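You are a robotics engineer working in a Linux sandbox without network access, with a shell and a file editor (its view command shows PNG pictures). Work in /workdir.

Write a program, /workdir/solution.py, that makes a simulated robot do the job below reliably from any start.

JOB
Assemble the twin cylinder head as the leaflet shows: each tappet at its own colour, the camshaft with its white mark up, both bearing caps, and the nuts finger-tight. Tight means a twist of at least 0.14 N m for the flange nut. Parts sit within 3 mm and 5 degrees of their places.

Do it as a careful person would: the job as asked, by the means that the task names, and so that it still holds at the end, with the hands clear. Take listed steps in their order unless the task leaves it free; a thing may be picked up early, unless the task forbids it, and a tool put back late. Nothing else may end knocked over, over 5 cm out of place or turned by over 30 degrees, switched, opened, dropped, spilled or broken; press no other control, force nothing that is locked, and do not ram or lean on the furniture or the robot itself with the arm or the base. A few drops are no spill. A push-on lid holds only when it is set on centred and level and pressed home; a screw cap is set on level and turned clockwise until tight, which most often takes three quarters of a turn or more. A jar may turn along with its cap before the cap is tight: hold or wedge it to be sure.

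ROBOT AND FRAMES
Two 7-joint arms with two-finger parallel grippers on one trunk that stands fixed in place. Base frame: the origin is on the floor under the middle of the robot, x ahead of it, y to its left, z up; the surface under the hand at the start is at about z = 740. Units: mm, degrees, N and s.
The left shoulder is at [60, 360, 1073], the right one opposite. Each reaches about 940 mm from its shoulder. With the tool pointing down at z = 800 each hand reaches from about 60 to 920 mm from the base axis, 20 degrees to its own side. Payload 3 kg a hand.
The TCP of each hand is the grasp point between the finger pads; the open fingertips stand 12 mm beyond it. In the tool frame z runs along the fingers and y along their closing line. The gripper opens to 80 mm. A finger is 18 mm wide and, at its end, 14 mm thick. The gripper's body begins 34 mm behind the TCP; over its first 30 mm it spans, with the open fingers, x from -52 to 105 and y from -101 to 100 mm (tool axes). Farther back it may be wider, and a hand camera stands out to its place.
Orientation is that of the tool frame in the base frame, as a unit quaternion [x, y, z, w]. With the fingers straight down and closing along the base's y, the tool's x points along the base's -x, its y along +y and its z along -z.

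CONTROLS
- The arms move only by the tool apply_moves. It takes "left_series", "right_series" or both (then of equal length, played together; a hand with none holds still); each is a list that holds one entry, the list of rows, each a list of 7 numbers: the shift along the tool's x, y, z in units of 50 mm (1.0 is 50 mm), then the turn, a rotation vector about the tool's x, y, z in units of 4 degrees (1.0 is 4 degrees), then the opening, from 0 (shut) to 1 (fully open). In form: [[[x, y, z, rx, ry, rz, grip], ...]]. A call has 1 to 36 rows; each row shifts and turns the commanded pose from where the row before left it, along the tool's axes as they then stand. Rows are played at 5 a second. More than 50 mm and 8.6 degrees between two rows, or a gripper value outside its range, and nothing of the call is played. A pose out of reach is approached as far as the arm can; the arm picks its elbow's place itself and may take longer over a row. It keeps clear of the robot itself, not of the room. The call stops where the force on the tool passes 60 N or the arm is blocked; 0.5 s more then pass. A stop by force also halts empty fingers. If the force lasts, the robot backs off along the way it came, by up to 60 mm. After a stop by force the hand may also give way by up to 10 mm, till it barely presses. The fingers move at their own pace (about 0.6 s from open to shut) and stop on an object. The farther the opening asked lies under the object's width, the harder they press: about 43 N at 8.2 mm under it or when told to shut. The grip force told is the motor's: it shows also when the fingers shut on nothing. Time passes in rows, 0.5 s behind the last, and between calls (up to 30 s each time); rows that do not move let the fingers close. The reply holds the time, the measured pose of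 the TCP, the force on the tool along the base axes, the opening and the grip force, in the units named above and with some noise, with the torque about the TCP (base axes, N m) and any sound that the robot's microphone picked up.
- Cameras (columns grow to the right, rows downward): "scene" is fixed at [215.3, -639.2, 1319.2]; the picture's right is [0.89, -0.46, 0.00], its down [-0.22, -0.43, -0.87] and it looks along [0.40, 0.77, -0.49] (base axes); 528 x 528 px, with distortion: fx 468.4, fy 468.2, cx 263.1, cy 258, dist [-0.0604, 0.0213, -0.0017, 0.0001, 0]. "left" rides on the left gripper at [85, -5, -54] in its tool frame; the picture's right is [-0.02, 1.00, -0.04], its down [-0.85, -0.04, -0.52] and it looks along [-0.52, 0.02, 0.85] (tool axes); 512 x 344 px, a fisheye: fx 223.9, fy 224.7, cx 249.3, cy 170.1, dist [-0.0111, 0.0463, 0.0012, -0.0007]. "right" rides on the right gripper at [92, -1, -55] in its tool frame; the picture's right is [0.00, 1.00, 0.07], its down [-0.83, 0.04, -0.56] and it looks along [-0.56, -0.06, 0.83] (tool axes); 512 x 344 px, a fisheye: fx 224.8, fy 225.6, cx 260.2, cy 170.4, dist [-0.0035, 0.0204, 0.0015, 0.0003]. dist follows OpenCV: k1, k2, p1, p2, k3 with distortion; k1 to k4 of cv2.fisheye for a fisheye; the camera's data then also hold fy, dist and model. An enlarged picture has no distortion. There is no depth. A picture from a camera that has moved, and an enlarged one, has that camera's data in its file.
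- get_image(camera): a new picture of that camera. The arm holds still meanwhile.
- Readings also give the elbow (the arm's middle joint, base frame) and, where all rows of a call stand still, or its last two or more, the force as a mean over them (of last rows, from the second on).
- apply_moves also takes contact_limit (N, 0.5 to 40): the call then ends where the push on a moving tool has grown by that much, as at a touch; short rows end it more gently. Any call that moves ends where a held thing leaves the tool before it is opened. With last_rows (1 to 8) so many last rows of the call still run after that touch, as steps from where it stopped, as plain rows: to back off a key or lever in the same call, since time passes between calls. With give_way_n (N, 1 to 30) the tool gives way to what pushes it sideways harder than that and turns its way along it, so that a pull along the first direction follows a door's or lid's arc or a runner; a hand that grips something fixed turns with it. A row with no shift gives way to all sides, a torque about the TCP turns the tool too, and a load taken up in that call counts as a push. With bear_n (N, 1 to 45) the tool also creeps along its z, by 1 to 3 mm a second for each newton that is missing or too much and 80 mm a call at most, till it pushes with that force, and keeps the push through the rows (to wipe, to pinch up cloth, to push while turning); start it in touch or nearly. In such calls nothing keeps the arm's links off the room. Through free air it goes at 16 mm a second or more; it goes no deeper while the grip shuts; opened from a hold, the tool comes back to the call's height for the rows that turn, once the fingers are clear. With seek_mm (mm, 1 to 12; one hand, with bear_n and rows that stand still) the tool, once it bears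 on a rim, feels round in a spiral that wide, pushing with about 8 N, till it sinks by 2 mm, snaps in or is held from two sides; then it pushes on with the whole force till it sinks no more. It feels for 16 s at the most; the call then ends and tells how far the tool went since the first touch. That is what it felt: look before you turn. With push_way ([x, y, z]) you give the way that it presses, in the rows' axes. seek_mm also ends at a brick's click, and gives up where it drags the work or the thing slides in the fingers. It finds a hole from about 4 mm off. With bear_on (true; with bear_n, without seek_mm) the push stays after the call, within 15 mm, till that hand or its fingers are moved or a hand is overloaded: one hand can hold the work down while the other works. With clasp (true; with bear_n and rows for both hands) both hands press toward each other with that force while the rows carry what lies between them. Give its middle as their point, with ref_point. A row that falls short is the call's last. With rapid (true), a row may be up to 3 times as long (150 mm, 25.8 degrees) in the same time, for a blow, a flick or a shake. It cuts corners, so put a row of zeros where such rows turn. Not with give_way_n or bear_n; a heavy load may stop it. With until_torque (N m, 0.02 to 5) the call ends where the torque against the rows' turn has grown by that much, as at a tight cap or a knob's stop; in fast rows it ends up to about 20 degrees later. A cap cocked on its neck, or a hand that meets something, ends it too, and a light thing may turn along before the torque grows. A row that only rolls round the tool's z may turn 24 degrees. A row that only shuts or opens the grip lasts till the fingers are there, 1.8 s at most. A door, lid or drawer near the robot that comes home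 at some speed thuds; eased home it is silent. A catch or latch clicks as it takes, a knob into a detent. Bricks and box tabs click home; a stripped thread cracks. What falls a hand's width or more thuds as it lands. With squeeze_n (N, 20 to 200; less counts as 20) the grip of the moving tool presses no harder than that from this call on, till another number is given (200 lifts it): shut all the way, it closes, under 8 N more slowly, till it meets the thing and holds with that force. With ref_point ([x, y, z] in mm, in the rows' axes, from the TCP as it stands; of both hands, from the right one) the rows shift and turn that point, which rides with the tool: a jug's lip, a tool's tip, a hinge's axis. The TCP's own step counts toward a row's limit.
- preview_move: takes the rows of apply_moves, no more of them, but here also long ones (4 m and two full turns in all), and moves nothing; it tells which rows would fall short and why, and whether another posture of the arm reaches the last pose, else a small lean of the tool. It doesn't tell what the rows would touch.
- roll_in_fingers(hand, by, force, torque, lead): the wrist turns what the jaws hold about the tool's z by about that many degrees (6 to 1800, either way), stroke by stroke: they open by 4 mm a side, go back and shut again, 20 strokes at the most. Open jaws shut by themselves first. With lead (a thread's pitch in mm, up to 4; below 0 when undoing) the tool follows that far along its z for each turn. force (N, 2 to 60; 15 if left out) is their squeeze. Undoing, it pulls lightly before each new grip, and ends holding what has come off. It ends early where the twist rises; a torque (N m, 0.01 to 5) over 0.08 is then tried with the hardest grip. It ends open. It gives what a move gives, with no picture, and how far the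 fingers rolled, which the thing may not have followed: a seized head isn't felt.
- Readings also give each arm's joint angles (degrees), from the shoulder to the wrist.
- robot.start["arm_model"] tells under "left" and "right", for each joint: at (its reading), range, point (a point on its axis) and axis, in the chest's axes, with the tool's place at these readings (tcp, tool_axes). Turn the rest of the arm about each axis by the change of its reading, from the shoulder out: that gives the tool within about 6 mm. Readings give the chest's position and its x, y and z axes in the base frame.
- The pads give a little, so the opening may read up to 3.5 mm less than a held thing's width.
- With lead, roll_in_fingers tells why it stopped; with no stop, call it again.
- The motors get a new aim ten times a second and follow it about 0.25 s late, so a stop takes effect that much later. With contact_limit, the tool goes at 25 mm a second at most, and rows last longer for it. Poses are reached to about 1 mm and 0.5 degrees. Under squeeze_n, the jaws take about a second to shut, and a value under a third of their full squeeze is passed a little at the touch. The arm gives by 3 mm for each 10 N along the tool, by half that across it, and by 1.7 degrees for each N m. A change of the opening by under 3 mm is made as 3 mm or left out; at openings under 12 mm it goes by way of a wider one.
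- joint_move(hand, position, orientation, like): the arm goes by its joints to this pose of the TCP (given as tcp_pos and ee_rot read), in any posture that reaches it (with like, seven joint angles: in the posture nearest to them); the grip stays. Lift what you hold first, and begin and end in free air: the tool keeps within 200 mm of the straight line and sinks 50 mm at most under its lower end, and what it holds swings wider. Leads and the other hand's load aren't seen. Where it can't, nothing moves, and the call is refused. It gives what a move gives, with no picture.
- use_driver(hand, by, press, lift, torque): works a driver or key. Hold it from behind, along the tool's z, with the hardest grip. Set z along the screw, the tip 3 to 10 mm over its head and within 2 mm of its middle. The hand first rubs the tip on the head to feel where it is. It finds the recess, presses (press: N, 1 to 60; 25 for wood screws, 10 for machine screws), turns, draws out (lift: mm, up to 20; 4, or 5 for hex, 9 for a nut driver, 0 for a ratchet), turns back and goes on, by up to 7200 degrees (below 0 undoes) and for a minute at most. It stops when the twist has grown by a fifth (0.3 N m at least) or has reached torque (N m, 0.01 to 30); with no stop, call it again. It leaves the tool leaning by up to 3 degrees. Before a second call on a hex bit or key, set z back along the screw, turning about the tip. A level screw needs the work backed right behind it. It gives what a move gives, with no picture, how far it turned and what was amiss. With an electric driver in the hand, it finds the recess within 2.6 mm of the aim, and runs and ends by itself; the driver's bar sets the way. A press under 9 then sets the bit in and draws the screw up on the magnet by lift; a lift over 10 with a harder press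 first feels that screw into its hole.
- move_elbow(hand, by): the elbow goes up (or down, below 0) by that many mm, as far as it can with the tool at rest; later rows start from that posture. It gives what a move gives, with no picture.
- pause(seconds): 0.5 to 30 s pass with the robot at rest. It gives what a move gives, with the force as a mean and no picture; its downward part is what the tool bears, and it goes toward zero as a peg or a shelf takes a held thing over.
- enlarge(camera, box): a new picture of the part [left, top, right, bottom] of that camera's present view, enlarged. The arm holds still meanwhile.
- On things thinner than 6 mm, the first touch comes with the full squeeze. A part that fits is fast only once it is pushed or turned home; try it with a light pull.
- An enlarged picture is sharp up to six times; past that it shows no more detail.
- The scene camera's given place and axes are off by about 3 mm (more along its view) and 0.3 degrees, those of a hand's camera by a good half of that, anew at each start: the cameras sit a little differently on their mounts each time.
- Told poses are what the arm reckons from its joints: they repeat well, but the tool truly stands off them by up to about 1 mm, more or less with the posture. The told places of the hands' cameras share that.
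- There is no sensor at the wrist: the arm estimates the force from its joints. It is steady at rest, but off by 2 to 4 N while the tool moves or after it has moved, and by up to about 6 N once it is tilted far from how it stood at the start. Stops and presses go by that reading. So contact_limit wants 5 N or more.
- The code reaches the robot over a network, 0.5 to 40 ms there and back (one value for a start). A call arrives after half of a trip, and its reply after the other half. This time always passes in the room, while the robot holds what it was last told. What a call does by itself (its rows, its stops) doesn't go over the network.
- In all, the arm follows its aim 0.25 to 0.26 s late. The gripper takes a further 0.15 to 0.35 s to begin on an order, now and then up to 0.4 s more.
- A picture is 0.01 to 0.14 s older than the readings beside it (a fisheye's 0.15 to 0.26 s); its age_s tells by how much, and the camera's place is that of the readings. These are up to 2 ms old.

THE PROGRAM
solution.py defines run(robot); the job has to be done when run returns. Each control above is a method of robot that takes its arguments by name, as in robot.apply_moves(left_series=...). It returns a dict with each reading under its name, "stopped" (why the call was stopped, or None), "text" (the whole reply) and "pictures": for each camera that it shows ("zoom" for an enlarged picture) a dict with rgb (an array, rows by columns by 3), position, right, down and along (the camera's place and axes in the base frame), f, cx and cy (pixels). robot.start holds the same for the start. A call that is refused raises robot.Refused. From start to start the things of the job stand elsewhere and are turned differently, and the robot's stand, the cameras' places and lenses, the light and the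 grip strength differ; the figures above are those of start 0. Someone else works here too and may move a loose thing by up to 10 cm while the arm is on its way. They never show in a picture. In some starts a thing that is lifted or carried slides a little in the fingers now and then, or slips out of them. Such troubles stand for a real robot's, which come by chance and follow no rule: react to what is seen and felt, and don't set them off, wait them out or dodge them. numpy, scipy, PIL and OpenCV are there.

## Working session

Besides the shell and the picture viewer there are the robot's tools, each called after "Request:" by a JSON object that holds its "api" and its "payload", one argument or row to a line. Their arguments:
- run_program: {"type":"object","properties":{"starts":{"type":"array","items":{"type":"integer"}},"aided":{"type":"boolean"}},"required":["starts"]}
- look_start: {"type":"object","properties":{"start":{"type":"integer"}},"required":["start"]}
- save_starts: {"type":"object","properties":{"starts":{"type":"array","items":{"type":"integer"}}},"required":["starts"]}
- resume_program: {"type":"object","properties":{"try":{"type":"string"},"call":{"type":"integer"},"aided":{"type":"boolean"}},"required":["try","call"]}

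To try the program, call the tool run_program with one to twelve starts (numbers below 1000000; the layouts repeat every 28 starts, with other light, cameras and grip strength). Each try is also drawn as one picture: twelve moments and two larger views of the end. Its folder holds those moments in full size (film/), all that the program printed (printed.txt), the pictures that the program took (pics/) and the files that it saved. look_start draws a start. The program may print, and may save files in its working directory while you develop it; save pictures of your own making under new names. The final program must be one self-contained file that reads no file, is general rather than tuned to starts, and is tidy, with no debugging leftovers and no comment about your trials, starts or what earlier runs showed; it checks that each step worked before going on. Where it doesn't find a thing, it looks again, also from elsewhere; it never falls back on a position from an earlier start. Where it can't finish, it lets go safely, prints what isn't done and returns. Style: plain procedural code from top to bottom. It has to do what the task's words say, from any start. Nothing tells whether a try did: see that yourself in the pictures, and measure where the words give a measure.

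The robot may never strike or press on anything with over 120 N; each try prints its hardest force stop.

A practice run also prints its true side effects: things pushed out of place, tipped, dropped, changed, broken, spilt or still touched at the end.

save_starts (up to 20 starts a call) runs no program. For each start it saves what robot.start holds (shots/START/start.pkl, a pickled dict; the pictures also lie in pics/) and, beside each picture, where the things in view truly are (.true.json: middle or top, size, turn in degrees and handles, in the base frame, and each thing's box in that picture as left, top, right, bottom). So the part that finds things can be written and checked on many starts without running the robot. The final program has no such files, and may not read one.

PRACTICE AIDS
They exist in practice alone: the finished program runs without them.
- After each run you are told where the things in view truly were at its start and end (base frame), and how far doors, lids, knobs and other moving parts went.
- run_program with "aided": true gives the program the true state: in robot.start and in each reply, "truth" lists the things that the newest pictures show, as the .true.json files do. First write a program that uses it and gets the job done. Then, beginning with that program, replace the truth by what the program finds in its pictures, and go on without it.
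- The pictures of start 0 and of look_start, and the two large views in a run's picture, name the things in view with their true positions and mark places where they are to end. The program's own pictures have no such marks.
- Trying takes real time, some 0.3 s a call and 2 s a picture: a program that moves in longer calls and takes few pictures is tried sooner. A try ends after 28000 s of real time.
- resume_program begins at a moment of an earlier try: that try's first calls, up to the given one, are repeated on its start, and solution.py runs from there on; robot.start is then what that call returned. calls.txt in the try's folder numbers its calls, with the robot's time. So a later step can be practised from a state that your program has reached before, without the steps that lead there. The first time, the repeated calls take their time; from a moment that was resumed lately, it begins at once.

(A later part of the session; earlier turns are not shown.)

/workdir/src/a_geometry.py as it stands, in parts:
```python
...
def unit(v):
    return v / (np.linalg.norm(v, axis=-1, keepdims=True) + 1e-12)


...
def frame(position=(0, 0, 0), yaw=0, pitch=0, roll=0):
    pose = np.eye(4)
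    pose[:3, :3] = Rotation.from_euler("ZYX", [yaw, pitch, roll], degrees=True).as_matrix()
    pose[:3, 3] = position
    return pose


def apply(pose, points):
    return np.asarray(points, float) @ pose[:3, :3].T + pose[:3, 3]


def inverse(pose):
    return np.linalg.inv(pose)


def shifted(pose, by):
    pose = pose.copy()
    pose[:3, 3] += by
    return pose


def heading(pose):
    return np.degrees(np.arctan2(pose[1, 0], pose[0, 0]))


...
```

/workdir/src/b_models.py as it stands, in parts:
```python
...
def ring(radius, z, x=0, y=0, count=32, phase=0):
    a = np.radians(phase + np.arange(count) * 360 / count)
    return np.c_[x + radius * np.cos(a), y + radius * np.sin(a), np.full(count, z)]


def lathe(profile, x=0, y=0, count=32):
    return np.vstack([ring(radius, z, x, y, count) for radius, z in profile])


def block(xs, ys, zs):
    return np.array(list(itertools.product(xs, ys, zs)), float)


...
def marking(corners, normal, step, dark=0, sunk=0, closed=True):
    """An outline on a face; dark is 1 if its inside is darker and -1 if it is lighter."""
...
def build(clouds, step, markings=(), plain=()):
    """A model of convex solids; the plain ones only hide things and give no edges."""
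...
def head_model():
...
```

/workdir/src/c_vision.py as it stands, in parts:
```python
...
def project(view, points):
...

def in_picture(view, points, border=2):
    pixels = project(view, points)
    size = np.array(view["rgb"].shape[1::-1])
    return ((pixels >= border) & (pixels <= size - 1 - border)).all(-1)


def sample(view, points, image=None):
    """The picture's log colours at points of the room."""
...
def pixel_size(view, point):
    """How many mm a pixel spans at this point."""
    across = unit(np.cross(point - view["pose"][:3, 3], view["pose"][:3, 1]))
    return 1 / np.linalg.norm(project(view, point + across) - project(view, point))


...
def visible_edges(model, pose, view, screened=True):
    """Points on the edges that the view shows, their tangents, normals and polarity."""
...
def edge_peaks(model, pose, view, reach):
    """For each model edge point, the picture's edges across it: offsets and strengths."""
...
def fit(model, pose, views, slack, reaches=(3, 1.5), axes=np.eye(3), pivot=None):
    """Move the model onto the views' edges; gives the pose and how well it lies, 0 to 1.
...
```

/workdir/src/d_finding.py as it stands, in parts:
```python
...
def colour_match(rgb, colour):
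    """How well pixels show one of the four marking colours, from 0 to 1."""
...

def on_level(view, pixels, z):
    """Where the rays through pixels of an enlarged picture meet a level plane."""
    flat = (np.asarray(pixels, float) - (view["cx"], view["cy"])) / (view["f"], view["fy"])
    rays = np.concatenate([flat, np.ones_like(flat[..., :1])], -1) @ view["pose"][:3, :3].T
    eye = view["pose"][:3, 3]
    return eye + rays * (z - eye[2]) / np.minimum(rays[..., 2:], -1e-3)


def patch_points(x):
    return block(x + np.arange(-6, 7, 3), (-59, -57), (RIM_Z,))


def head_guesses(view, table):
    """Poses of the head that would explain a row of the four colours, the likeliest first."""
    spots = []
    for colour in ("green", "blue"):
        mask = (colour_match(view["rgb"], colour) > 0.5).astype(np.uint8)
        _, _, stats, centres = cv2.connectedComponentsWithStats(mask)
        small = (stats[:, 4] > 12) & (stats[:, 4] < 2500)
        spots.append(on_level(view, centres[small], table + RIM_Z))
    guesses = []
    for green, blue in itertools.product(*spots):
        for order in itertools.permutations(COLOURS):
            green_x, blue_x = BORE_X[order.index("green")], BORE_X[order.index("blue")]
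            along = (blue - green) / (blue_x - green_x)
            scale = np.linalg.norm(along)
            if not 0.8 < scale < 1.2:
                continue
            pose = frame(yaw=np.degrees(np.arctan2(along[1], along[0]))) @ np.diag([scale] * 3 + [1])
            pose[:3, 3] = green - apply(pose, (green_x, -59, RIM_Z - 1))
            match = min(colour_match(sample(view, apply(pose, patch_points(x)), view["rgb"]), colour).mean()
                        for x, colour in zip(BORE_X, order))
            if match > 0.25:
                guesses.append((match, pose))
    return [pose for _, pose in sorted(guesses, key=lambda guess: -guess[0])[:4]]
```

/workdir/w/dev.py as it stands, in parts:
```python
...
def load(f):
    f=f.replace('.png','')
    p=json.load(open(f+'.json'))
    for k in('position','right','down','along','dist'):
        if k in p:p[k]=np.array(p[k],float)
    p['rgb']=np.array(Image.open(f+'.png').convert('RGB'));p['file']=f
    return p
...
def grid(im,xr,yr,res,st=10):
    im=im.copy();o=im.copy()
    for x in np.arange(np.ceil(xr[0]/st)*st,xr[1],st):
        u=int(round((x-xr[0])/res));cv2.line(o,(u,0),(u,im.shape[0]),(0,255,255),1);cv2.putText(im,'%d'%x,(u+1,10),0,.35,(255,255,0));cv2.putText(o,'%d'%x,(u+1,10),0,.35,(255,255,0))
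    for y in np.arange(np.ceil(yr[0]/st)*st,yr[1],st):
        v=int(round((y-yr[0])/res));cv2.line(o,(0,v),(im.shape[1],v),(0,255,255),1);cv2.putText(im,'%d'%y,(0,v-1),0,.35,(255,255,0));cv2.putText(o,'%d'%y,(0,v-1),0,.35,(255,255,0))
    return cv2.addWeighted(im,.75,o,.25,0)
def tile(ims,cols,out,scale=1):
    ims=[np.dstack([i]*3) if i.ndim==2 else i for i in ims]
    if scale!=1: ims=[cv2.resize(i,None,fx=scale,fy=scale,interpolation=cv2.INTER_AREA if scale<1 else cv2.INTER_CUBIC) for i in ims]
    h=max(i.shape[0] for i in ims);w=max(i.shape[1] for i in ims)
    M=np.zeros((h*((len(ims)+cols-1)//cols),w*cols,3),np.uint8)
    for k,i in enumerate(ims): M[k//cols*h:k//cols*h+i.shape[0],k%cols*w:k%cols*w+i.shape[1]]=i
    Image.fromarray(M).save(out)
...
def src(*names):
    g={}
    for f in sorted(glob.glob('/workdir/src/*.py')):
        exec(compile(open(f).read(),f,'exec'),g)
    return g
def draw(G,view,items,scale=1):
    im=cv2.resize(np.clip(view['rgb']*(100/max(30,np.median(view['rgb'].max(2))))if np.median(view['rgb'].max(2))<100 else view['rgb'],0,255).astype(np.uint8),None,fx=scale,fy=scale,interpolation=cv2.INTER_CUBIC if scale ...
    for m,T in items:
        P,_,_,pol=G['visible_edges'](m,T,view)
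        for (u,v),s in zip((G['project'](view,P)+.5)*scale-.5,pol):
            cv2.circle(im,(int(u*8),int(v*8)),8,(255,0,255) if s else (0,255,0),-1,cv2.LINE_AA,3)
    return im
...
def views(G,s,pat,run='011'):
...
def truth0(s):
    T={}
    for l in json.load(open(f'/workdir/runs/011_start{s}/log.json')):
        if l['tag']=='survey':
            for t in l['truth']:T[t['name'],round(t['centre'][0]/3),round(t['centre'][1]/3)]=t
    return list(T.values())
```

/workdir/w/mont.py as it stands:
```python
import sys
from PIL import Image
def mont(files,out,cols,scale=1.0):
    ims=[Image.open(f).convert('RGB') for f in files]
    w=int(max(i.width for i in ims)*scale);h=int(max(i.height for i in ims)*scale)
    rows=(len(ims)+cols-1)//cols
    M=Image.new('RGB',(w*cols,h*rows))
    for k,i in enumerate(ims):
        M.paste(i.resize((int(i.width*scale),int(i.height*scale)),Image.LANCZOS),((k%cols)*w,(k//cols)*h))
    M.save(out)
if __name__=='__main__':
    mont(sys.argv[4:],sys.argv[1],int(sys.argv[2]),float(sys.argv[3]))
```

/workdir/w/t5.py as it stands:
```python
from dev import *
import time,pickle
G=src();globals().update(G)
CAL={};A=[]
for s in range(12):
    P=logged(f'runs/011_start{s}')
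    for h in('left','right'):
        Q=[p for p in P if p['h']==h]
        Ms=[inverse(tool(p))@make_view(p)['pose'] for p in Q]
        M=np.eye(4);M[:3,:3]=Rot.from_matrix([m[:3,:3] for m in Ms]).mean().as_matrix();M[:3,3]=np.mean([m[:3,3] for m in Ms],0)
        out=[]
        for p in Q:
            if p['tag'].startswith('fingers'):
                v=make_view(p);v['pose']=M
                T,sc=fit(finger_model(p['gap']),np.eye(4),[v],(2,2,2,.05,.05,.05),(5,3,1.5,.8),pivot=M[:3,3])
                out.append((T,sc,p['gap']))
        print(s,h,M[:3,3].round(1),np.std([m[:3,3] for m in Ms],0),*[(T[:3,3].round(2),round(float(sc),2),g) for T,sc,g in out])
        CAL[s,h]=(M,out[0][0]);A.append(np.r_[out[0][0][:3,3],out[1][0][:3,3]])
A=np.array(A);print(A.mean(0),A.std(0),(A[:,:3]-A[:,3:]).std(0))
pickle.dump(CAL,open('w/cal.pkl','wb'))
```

```bash
cd /workdir; cat > w/t8.py <<'E'
from dev import *
import time,pickle
G=src();globals().update(G)
HM=head_model();ims=[]
for s in (3,6):
    V=views(G,s,'surveyz')
    for v in V[1:3]:
        gs=head_guesses(v,740)
        ims.append(draw(G,v,[(HM,g) for g in gs[:1]]))
        ims.append((np.dstack([colour_match(v['rgb'],c) for c in ('yellow','green','blue')])*255).astype(np.uint8))
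        print([(g[:3,3].round(),round(heading(g)),g[2,2].round(2)) for g in gs])
tile(ims,4,'w/m.png',.9)
E
python3 w/t8.py
```

```text
[(array([619., 124., 748.]), 82, np.float64(0.93)), (array([624., 161., 748.]), 82, np.float64(0.93)), (array([723., 124., 747.]), -82, np.float64(0.93))]
[]
[]
[]
```

View /workdir/w/m.png

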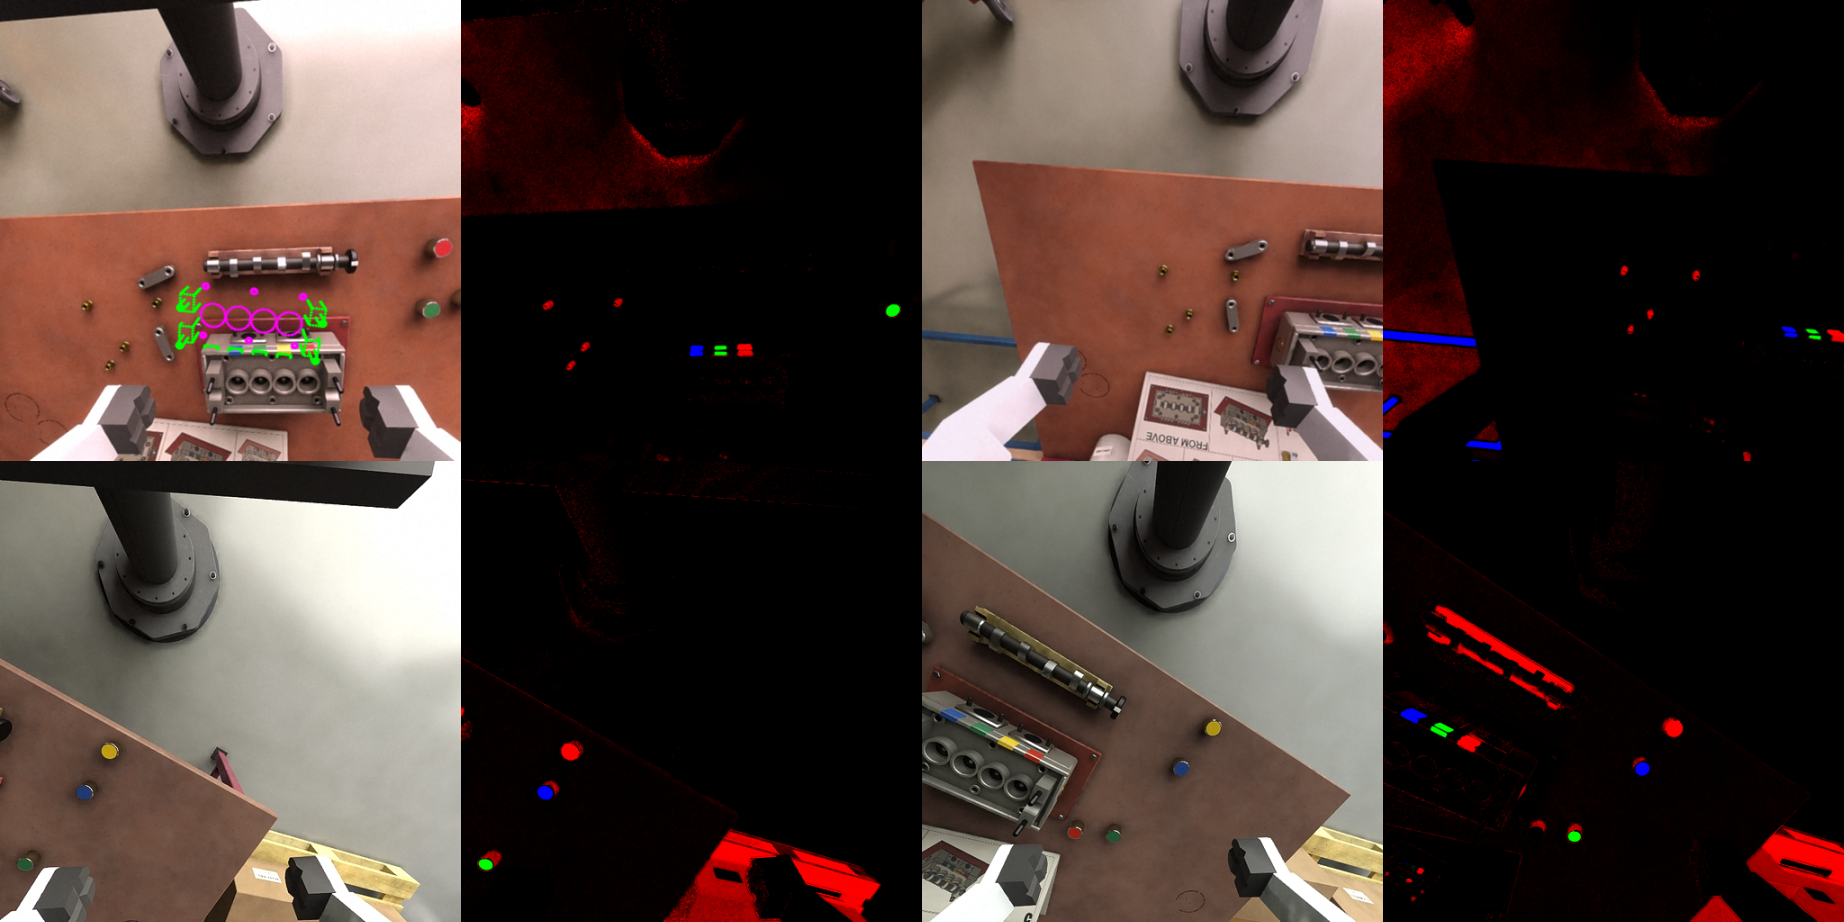

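```bash
cd /workdir; cat > w/t8.py <<'E'
from dev import *
for s in list(range(0,14)):
    T={}
    for f in glob.glob(f'shots/{s}/pics/*.true.json')+glob.glob(f'shots/{s+28}/pics/*.true.json'):
        J=json.load(open(f));J=J if isinstance(J,list) else J.get('things',J)
        for t in J: T[t['name']]=t
    c=T['camshaft'];l=T.get('leaflet')
    print(s,max(c['size'])/250,c['yaw'],l and {k:l[k] for k in('centre','size','yaw','tilt','foot_top_z')},set(T)-{'camshaft','leaflet','flange nut','bearing cap'}-{c+' tappet' for c in('red','green','blue','yellow')})
E
python3 w/t8.py; python3 w/mont.py w/m.png 3 1 shots/{28,33,36,39,34,41}/pics/*scene.png
```

```text
0 1.052 -95.0 None set()
1 1.004 -79.0 None set()
2 0.956 92.0 None set()
3 0.936 -89.0 {'centre': [970.0, -18.0, 870.0], 'size': [392.0, 180.0, 247.0], 'yaw': -96.0, 'tilt': 0, 'foot_top_z': [747.0, 994.0]} set()
4 1.028 -95.0 {'centre': [808.0, -228.0, 869.0], 'size': [424.0, 194.0, 268.0], 'yaw': -102.0, 'tilt': 0, 'foot_top_z': [735.0, 1003.0]} set()
5 1.068 -97.0 {'centre': [848.0, -157.0, 874.0], 'size': [452.0, 207.0, 285.0], 'yaw': -83.0, 'tilt': 0, 'foot_top_z': [732.0, 1017.0]} set()
6 1.008 -121.0 None set()
7 1.092 -95.0 None set()
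8 0.984 -87.0 {'centre': [833.0, 115.0, 874.0], 'size': [421.0, 193.0, 266.0], 'yaw': -100.0, 'tilt': 0, 'foot_top_z': [741.0, 1007.0]} set()
9 0.98 -77.0 None set()
10 0.976 -76.0 None set()
11 0.932 -77.0 {'centre': [809.0, 333.0, 866.0], 'size': [413.0, 190.0, 261.0], 'yaw': -74.0, 'tilt': 0, 'foot_top_z': [735.0, 996.0]} set()
12 0.988 -90.0 {'centre': [928.0, 51.0, 885.0], 'size': [439.0, 202.0, 278.0], 'yaw': -88.0, 'tilt': 0, 'foot_top_z': [747.0, 1024.0]} set()
13 0.936 -89.0 {'centre': [934.0, 138.0, 873.0], 'size': [397.0, 182.0, 251.0], 'yaw': -99.0, 'tilt': 0, 'foot_top_z': [747.0, 998.0]} set()
```

View /workdir/w/m.png

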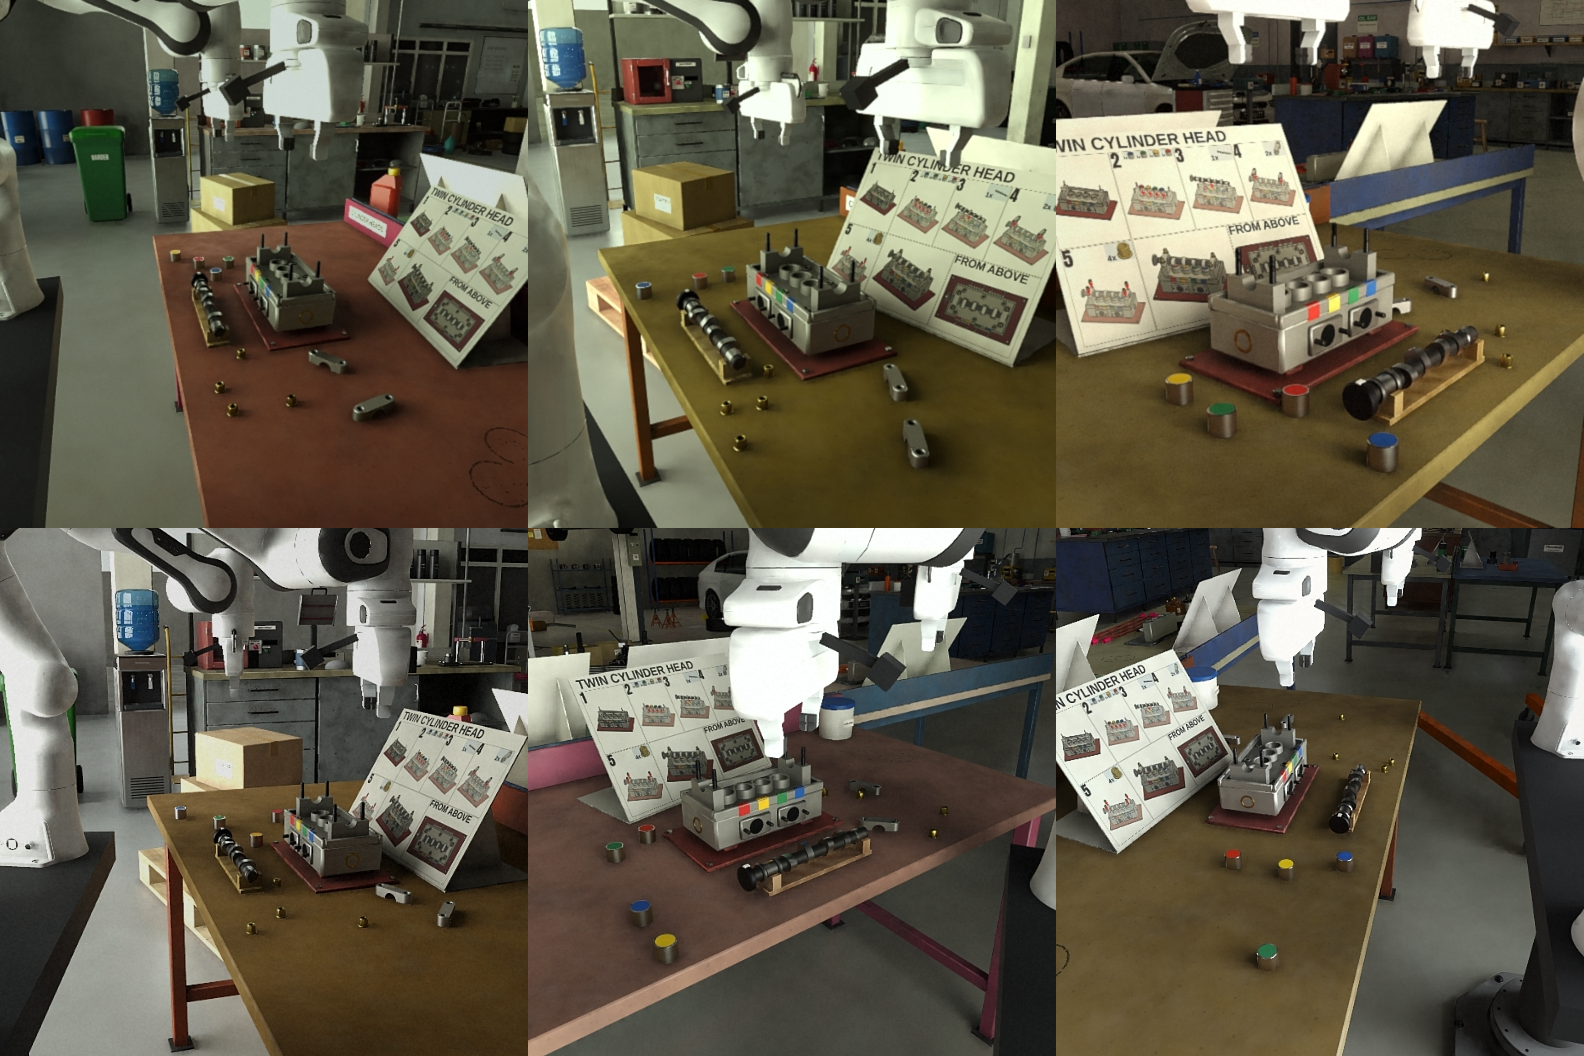

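```bash
cd /workdir; python3 - <<'E'
s=open('src/d_finding.py').read()
a=s.index('def head_guesses')
s=s[:a]+'''def head_guesses(view, table):
    """Poses of the head that would explain a row of the four colours, the likeliest first."""
    maps = {colour: cv2.GaussianBlur(colour_match(view["rgb"], colour), (0, 0), 2.5) for colour in COLOURS}
    spots = []
    for colour in ("green", "blue"):
        _, _, stats, centres = cv2.connectedComponentsWithStats((maps[colour] > 0.2).astype(np.uint8))
        spots.append(on_level(view, centres[(stats[:, 4] > 25) & (stats[:, 4] < 3000)], table + RIM_Z))
    patches = np.array([(x, -61, RIM_Z - 4) for x in BORE_X])
    guesses = []
    for green, blue in itertools.product(*spots):
        for order in itertools.permutations(COLOURS):
            along = (blue - green) / (BORE_X[order.index("blue")] - BORE_X[order.index("green")])
            scale = np.linalg.norm(along)
            if not 0.8 < scale < 1.2:
                continue
            pose = frame(yaw=np.degrees(np.arctan2(along[1], along[0]))) @ np.diag([scale] * 3 + [1])
            pose[:3, 3] = green - apply(pose, patches[order.index("green")])
            match = min(sample(view, apply(pose, [patch]), maps[colour]).item()
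                        for patch, colour in zip(patches, order))
            if match > 0.15:
                guesses.append((match, pose))
    return [pose for _, pose in sorted(guesses, key=lambda guess: -guess[0])[:8]]


def find_head(model, view, table):
    """The head's pose, scale included, in one view, and how well it fits."""
    poses = [pose @ frame((0, -61, 0), yaw) @ np.diag([scale] * 3 + [1]) @ frame((0, 61, 0))
             for pose in head_guesses(view, table) for yaw in (-4, 0, 4) for scale in (0.96, 1.04)]
    fits = [fit(model, pose, [view], (5, 5, 0, 0, 0, 4, 0.05), (10, 6, 4, 3))
            for _, pose in scan(model, poses, view, 3, 15)[:3]]
    return max(fits, key=lambda result: result[1], default=(None, 0.0))


'''
a=s.index('def on_level');b=s.index('def patch_points')
lev=s[a:b];s=s[:a]+s[b:]
open('src/d_finding.py','w').write(s)
v=open('src/c_vision.py').read()
v=v.replace('def in_picture',lev+'def in_picture')
v+='''def scan(model, poses, view, cell, radius):
    """Slide the model from each pose over a level, in steps of a cell; gives (match, pose), best first."""
    if not poses:
        return []
    factor = min(1.0, pixel_size(view, poses[0][:3, 3]) / cell)
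    image = cv2.resize(view["log"], None, fx=factor, fy=factor, interpolation=cv2.INTER_AREA)
    rise = (ndimage.gaussian_filter(image, (0.8, 0.8, 0), (0, 1, 0))
            + 1j * ndimage.gaussian_filter(image, (0.8, 0.8, 0), (1, 0, 0)))
    field = np.mean(rise ** 2, 2) / (np.mean(abs(rise) ** 2, 2) + 0.04 ** 2)
    reach = int(np.ceil(radius / cell))
    field = np.pad(np.dstack([field.real, field.imag]), ((reach + 1,) * 2, (reach + 1,) * 2, (0, 0)))
    results = []
    for pose in poses:
        points, tangents, _, _ = visible_edges(model, pose, view, screened=False)
        seen = in_picture(view, points)
        if seen.sum() < 10:
            continue
        pixels = project(view, points[seen])
        runs = unit(project(view, points[seen] + tangents[seen]) - pixels) @ [1, 1j]
        cells = np.round((pixels + 0.5) * factor - 0.5).astype(int)
        low, size = cells.min(0), np.ptp(cells, axis=0) + 1
        template = np.zeros((size[1], size[0], 2), np.float32)
        np.add.at(template, tuple((cells - low).T[::-1]), -np.c_[(runs ** 2).real, (runs ** 2).imag])
        window = field[low[1] + 1:, low[0] + 1:][:size[1] + 2 * reach, :size[0] + 2 * reach]
        _, match, _, at = cv2.minMaxLoc(cv2.matchTemplate(window.astype(np.float32), template, cv2.TM_CCORR))
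        middle = points[seen].mean(0)
        moved = on_level(view, project(view, middle) + (np.array(at) - reach) / factor, middle[2])
        results.append((match / (seen.sum() + 0.3 * (~seen).sum() + 5), shifted(pose, moved - middle)))
    return sorted(results, key=lambda result: -result[0])


'''
open('src/c_vision.py','w').write(v)
E
cat > w/t7.py <<'E'
from dev import *
import time,pickle
G=src();globals().update(G)
HM=head_model();HP={}
for s in range(12):
    V=views(G,s,'surveyz');t0=time.time();T=truth0(s)
    tab=np.median([t['foot_top_z'][0] for t in T]);cam=[t for t in T if t['name']=='camshaft'][0]
    R=[find_head(HM,v,740) for v in V]
    P,sc=max(R,key=lambda r:r[1])
    P,sc1=fit(HM,P,V,(5,5,10,0,0,2,.04),(12,8,5,3))
    P2,sc2=fit(HM,P,V+views(G,s,'head'),(5,5,10,0,0,2,.04),(5,3,1.5,1.5))
    HP[s]=P2
    print(s,np.array([r[1] for r in R]),round(sc1,2),P[:3,3],'|',P2[:3,3],round(heading(P2),2),round(sc2,2),'tab',tab,'scale',round(P[2,2],3),round(P2[2,2],3),max(cam['size'])/250,round(time.time()-t0,1))
pickle.dump(HP,open('w/head.pkl','wb'))
V=views(G,8,'head')
tile([draw(G,v,[(HM,HP[8])],1.8) for v in V],2,'w/m.png')
E
python3 w/t7.py
```

```text
0 [0.09 0.52 0.   0.  ] 0.53 [669.34 103.26 740.74] | [670.52 103.98 739.06] -94.86 0.5 tab 740.0 scale 1.048 1.054 1.052 1.4
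1 [0.51 0.54 0.47 0.  ] 0.47 [689.   132.3  733.67] | [690.83 132.52 732.96] -79.11 0.5 tab 732.0 scale 0.997 1.0 1.004 1.2
2 [0.   0.41 0.5  0.  ] 0.4 [611.01 -40.06 740.71] | [612.15 -39.24 738.42] -96.08 0.42 tab 739.0 scale 0.949 0.958 0.956 1.2
3 [0.43 0.48 0.   0.  ] 0.45 [728.24 153.85 747.27] | [729.77 154.18 745.3 ] -89.66 0.49 tab 747.0 scale 0.928 0.937 0.936 1.2
4 [0.   0.49 0.64 0.  ] 0.54 [516.35 -48.91 736.75] | [516.48 -48.47 736.69] -94.67 0.46 tab 735.0 scale 1.021 1.02 1.028 1.1
5 [0.   0.39 0.46 0.  ] 0.42 [576.04 -94.42 733.59] | [576.56 -94.15 731.39] -97.16 0.42 tab 732.0 scale 1.06 1.068 1.068 1.1
6 [0.   0.   0.58 0.62] 0.59 [ 615.83 -382.    739.32] | [ 615.94 -382.05  738.89] -120.84 0.59 tab 739.0 scale 1.005 1.006 1.008 0.9
7 [0.   0.52 0.49 0.  ] 0.49 [721.14  -9.34 729.45] | [721.17  -9.35 729.4 ] -95.13 0.49 tab 730.0 scale 1.083 1.083 1.092 0.8
8 [0.   0.51 0.53 0.  ] 0.5 [585.9  119.03 741.56] | [586.88 119.48 740.66] -87.13 0.46 tab 741.0 scale 0.98 0.984 0.984 1.2
9 [0.55 0.61 0.   0.  ] 0.55 [681.65 261.68 734.24] | [681.87 261.44 733.98] -77.44 0.58 tab 733.0 scale 0.975 0.975 0.98 1.0
10 [0.39 0.42 0.48 0.  ] 0.21 [720.89 179.3  746.31] | [721.14 180.78 743.95] -75.75 0.14 tab 732.0 scale 0.941 0.957 0.976 1.4
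11 [0.52 0.57 0.   0.  ] 0.53 [601.23 271.45 735.17] | [601.97 271.56 734.6 ] -77.29 0.55 tab 735.0 scale 0.93 0.933 0.932 1.0
```

View /workdir/w/m.png

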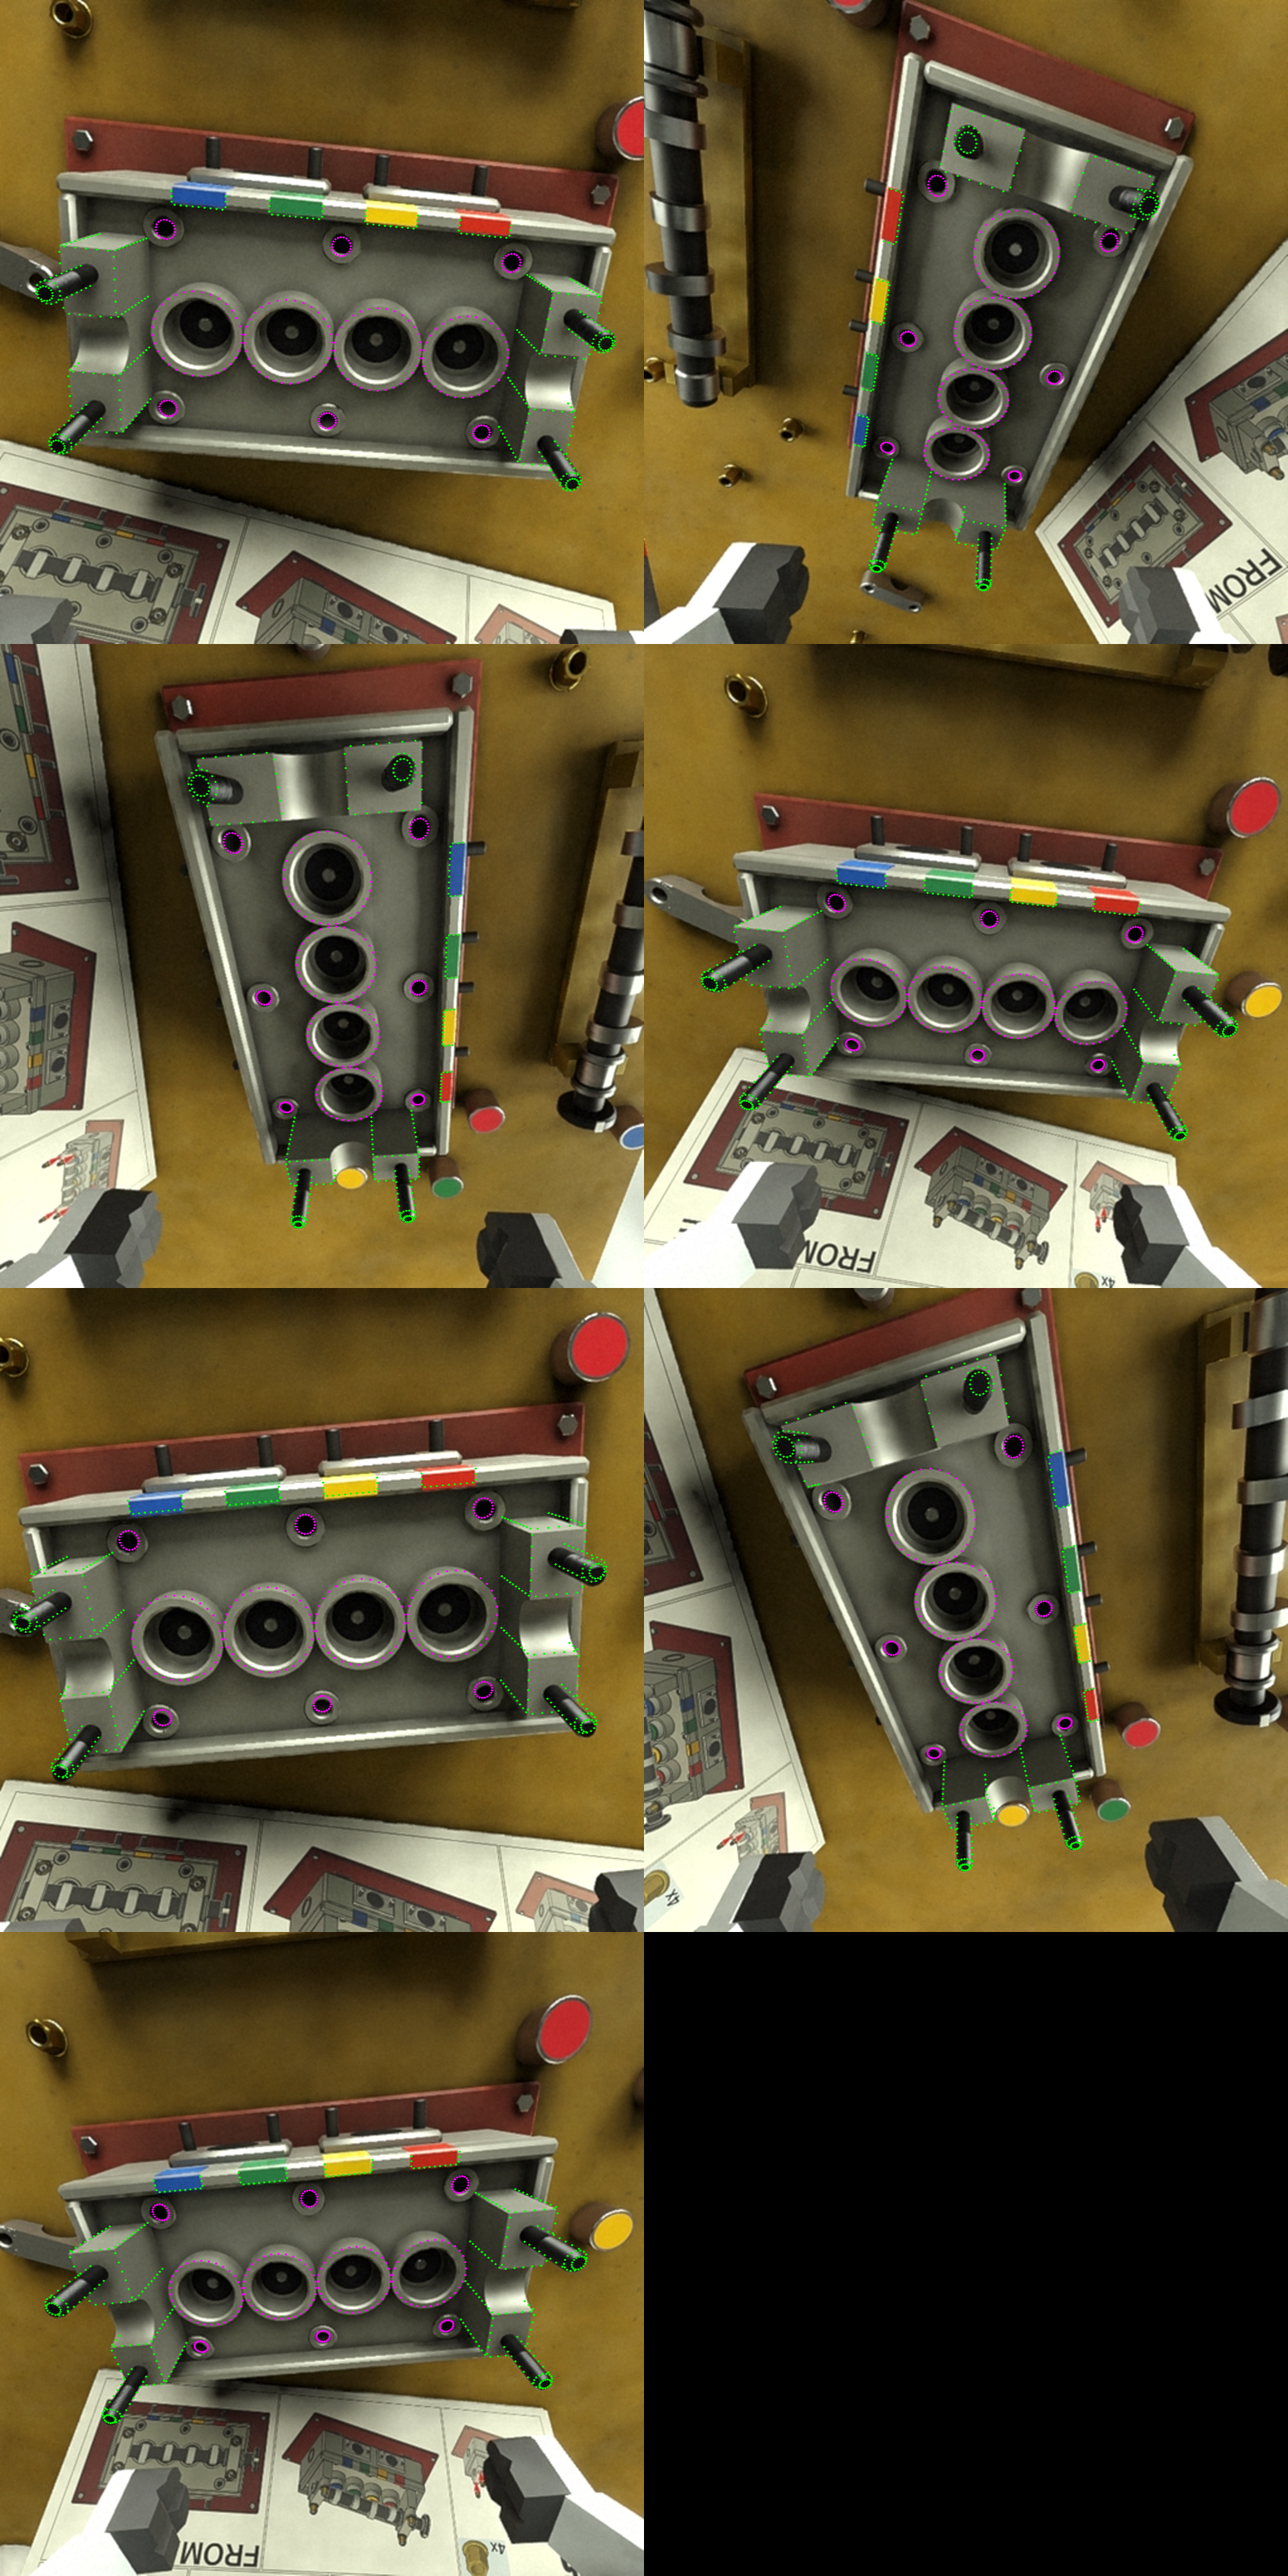

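```bash
cd /workdir; python3 w/t5.py | grep -E '^(10|3) ' | cut -c1-150; cat > w/refine.py <<'E'
from dev import *
import pickle
G=src();globals().update(G)
def refine(make,par,data,slack,rounds=3,reach=1.5,free=None):
    """data: list of [pose, views]; Gauss-Newton on parameters with poses refitted"""
    names=free or list(par)
    for it in range(rounds):
        m=make(**par);sc=[]
        for d in data:
            d[0],s=fit(m,d[0],d[1],slack,(2,1.2));sc.append(s)
        ms=[make(**{**par,n:par[n]+.01}) for n in names]
        from scipy.spatial import cKDTree
        tr=cKDTree(m['edges'][:,:3])
        D=[]
        for k in ms:
            t=cKDTree(k['edges'][:,:3]);dd,ii=t.query(m['edges'][:,:3]);D.append(np.where(dd[:,None]<.05,(k['edges'][ii,:3]-m['edges'][:,:3])/.01,0))
        D=np.array(D);J=[];O=[];W=[];F=[];PJ=[]
        for j,(T,V) in enumerate(data):
            for v in V:
                r=edge_peaks(m,T,v,reach)
                if r is None: continue
                P,N,o,st,fl=r;ii=tr.query(apply(inverse(T),P))[1]
                J.append(np.einsum('kni,ni->nk',D[:,ii],N@T[:3,:3]));O.append(o);W.append(st);F.append(fl)
        J,O,W,F=map(np.concatenate,(J,O,W,F));c=np.zeros(len(names));ix=np.arange(len(J))
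        for w in reach*np.array([.7,.5,.35,.25,.2,.15,.15,.15]):
            w=np.maximum(w,F);L=W*np.exp(-.5*((O-(J@c)[:,None])/w[:,None])**2);b=L.argmax(1);A=J.T*(L[ix,b]/w**2)
            c=np.linalg.solve(A@J+np.eye(len(c))*20,A@O[ix,b])
        for n,x in zip(names,c):par[n]=round(float(par[n]+x),2)
        q=[(abs(J[:,k])@L.max(1))/(abs(J[:,k]).sum()+1e-9) for k in range(len(names))]
        print(round(np.mean(sc),3),{n:par[n] for n in names})
    print('support',{n:round(float(x),2) for n,x in zip(names,q)})
    return par
E
cat > w/t9.py <<'E'
from refine import *
def make(br,bz,pw,py,rz,hx,hy,hr,hz,sw,si,so,sz,sr,sy,sx,tz,tr,ir,iz,vr,vz,px,pyy,pz):
    marks, clouds = [], []
    plain = [block((-110, 110), (-60, 60), (8, hz-1)),block((-72, 72), (-80, 80), (50, 58))]
    for side in (-1, 1):
        plain += [block((-113, 113), (side * 55, side * 63), (FLOOR_Z, rz)),
                  block((side * 106, side * 113), (-63, 63), (FLOOR_Z, rz))]
    for x in BORE_X:
        plain.append(lathe([(br, FLOOR_Z), (br, bz)], x, count=16))
        marks += marking(ring(br, bz, x), UP, 5, -1)+ marking(ring(ir, iz, x), UP, 5, 1,bz-iz)
        marks += marking([(x - pw, -61, rz), (x - pw, -py, rz), (x + pw, -py, rz),(x + pw, -61, rz)], UP, 2.5, closed=False)
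    for x, y in itertools.product((-hx, 0, hx), (-hy, hy)):
        marks += marking(ring(hr, hz, x, y, 20), UP, 3, 1)
    for x, side in itertools.product((-SADDLE_X, SADDLE_X), (-1, 1)):
        clouds += [block((x - sw, x + sw), (side * si, side * so), (FLOOR_Z, sz)),
                   lathe([(sr, sz), (sr, tz - 1.5), (tr, tz)], x*sx/95, side * sy, 16)]
        plain.append(block((x - 10, x + 10), (0, side * 13), (FLOOR_Z, sz - 12)))
    marks+=marking([(-px,-pyy,pz),(px,-pyy,pz),(px,pyy,pz),(-px,pyy,pz)],UP,10)
    return build(clouds, 4, marks, plain)
par=dict(br=19.5,bz=92,pw=11,py=54.5,rz=90,hx=77,hy=42.5,hr=4.2,hz=78.5,sw=10,si=12,so=38,sz=117.5,sr=4,sy=28,sx=95,tz=151,tr=2.5,ir=15.3,iz=90.3,vr=3,vz=70,px=124,pyy=82,pz=6)
HP=pickle.load(open('w/head.pkl','rb'));data=[];TT=[]
for s in HP:
    if s==10: continue
    for h in('left','right'):
        V=[v for v in views(G,s,'head') if v['h']==h]
        if len(V)>2: data.append([HP[s],V]);T=truth0(s);TT.append((np.mean([t['foot_top_z'][0] for t in T if t['name']!='camshaft']),max([t for t in T if t['name']=='camshaft'][0]['size'])/250))
refine(make,par,data,(2,2,2,.1,.1,1,.02),5)
print(np.array([[d[0][2,3]-t[0],1000*(d[0][2,2]/t[1]-1)] for d,t in zip(data,TT)]).T)
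E
time python3 w/t9.py
```

```text
3 left [ 85.2   3.6 -52.6] [0.17 0.17 0.19] (array([ 1.19, -0.53, -0.79]), 0.91, 30.1) (array([-0.  ,  0.6 , -0.04]), 0.62, 0.0)
3 right [ 87.6  -1.6 -51.9] [0.12 0.14 0.18] (array([ 0.12, -2.25, -0.83]), 0.92, 29.8) (array([-0.22, -1.  , -0.62]), 0.61, 0.0)
10 left [ 92.6   5.7 -51.7] [0.14 0.15 0.17] (array([-0.2 ,  2.68, -2.04]), 0.92, 29.6) (array([-0.68,  1.56, -1.78]), 0.61, 0.0)
10 right [ 86.9  -3.7 -49.9] [0.1  0.13 0.17] (array([-1.53, -0.02, -1.06]), 0.91, 30.4) (array([-0.81,  1.24, -1.43]), 0.61, 0.0)
0.573 {'br': 19.93, 'bz': 92.09, 'pw': 10.8, 'py': 54.48, 'rz': 89.32, 'hx': 77.97, 'hy': 43.0, 'hr': 4.17, 'hz': 77.84, 'sw': 10.15, 'si': 12.08, 'so': 37.99, 'sz': 116.67, 'sr': 3.83, 'sy': 27.94, 'sx': 94.96, 'tz': 150.54, 'tr': 2.88, 'ir': 15.13, 'iz': 90.67, 'vr': 3.0, 'vz': 70.0, 'px': 122.95, 'pyy': 82.84, 'pz': 6.16}
0.653 {'br': 19.93, 'bz': 92.13, 'pw': 10.8, 'py': 54.5, 'rz': 89.21, 'hx': 77.99, 'hy': 43.03, 'hr': 4.2, 'hz': 77.9, 'sw': 10.17, 'si': 12.08, 'so': 38.03, 'sz': 116.65, 'sr': 3.82, 'sy': 27.96, 'sx': 95.0, 'tz': 150.44, 'tr': 2.92, 'ir': 15.13, 'iz': 90.69, 'vr': 3.0, 'vz': 70.0, 'px': 122.76, 'pyy': 82.85, 'pz': 5.95}
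0.671 {'br': 19.93, 'bz': 92.13, 'pw': 10.81, 'py': 54.51, 'rz': 89.17, 'hx': 78.0, 'hy': 43.04, 'hr': 4.21, 'hz': 77.9, 'sw': 10.17, 'si': 12.09, 'so': 38.04, 'sz': 116.66, 'sr': 3.8, 'sy': 27.97, 'sx': 95.03, 'tz': 150.44, 'tr': 2.92, 'ir': 15.13, 'iz': 90.69, 'vr': 3.0, 'vz': 70.0, 'px': 122.47, 'pyy': 82.84, 'pz': 5.65}
0.672 {'br': 19.94, 'bz': 92.14, 'pw': 10.81, 'py': 54.52, 'rz': 89.16, 'hx': 78.01, 'hy': 43.05, 'hr': 4.21, 'hz': 77.91, 'sw': 10.17, 'si': 12.09, 'so': 38.05, 'sz': 116.67, 'sr': 3.8, 'sy': 27.98, 'sx': 95.05, 'tz': 150.43, 'tr': 2.92, 'ir': 15.14, 'iz': 90.69, 'vr': 3.0, 'vz': 70.0, 'px': 122.08, 'pyy': 82.83, 'pz': 5.38}
0.672 {'br': 19.94, 'bz': 92.15, 'pw': 10.81, 'py': 54.52, 'rz': 89.15, 'hx': 78.02, 'hy': 43.06, 'hr': 4.21, 'hz': 77.91, 'sw': 10.16, 'si': 12.09, 'so': 38.06, 'sz': 116.68, 'sr': 3.8, 'sy': 27.98, 'sx': 95.07, 'tz': 150.43, 'tr': 2.92, 'ir': 15.14, 'iz': 90.7, 'vr': 3.0, 'vz': 70.0, 'px': 121.9, 'pyy': 82.82, 'pz': 5.16}
support {'br': 0.59, 'bz': 0.59, 'pw': 0.38, 'py': 0.72, 'rz': 0.54, 'hx': 0.68, 'hy': 0.68, 'hr': 0.69, 'hz': 0.66, 'sw': 0.45, 'si': 0.34, 'so': 0.62, 'sz': 0.6, 'sr': 0.68, 'sy': 0.6, 'sx': 0.59, 'tz': 0.54, 'tr': 0.45, 'ir': 0.77, 'iz': 0.77, 'vr': 0.0, 'vz': 0.0, 'px': 0.07, 'pyy': 0.76, 'pz': 0.28}
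[[-1.45  1.11  0.09  0.17 -1.4   0.03  1.9  -0.02 -0.39  0.07 -0.9   1.17  1.39 -0.04]
 [ 4.05 -4.1  -2.27 -3.75 -0.58 -1.88 -6.91 -1.22 -0.45 -2.87  1.85 -5.15 -6.5  -0.78]]
real	0m14.767s
user	0m15.548s
sys	0m0.204s
```

```bash
cd /workdir; cat > w/t8.py <<'E'
from refine import *
HP=pickle.load(open('w/head.pkl','rb'))
V=views(G,8,'head');H=HP[8]
def rc(v,z,xr,yr,res=.4,ax=(0,1,2)):
    a,b=np.meshgrid(np.arange(*xr,res),np.arange(*yr,res));P=np.zeros(a.shape+(3,));P[...,ax[0]]=a;P[...,ax[1]]=b;P[...,ax[2]]=z
    return grid(sample(v,apply(H,P),v['rgb']),xr,yr,res,20)
S=views(G,8,'surveyz')
tile([rc(V[3],5.5,(-160,160),(-110,-30)),rc(V[3],48,(-160,160),(-110,-30)),rc(S[0],5.5,(-160,160),(-110,100)),rc(V[1],5.5,(-160,160),(-230,-20))],2,'w/m.png')
E
python3 w/t8.py
```

```text
(no output)
```

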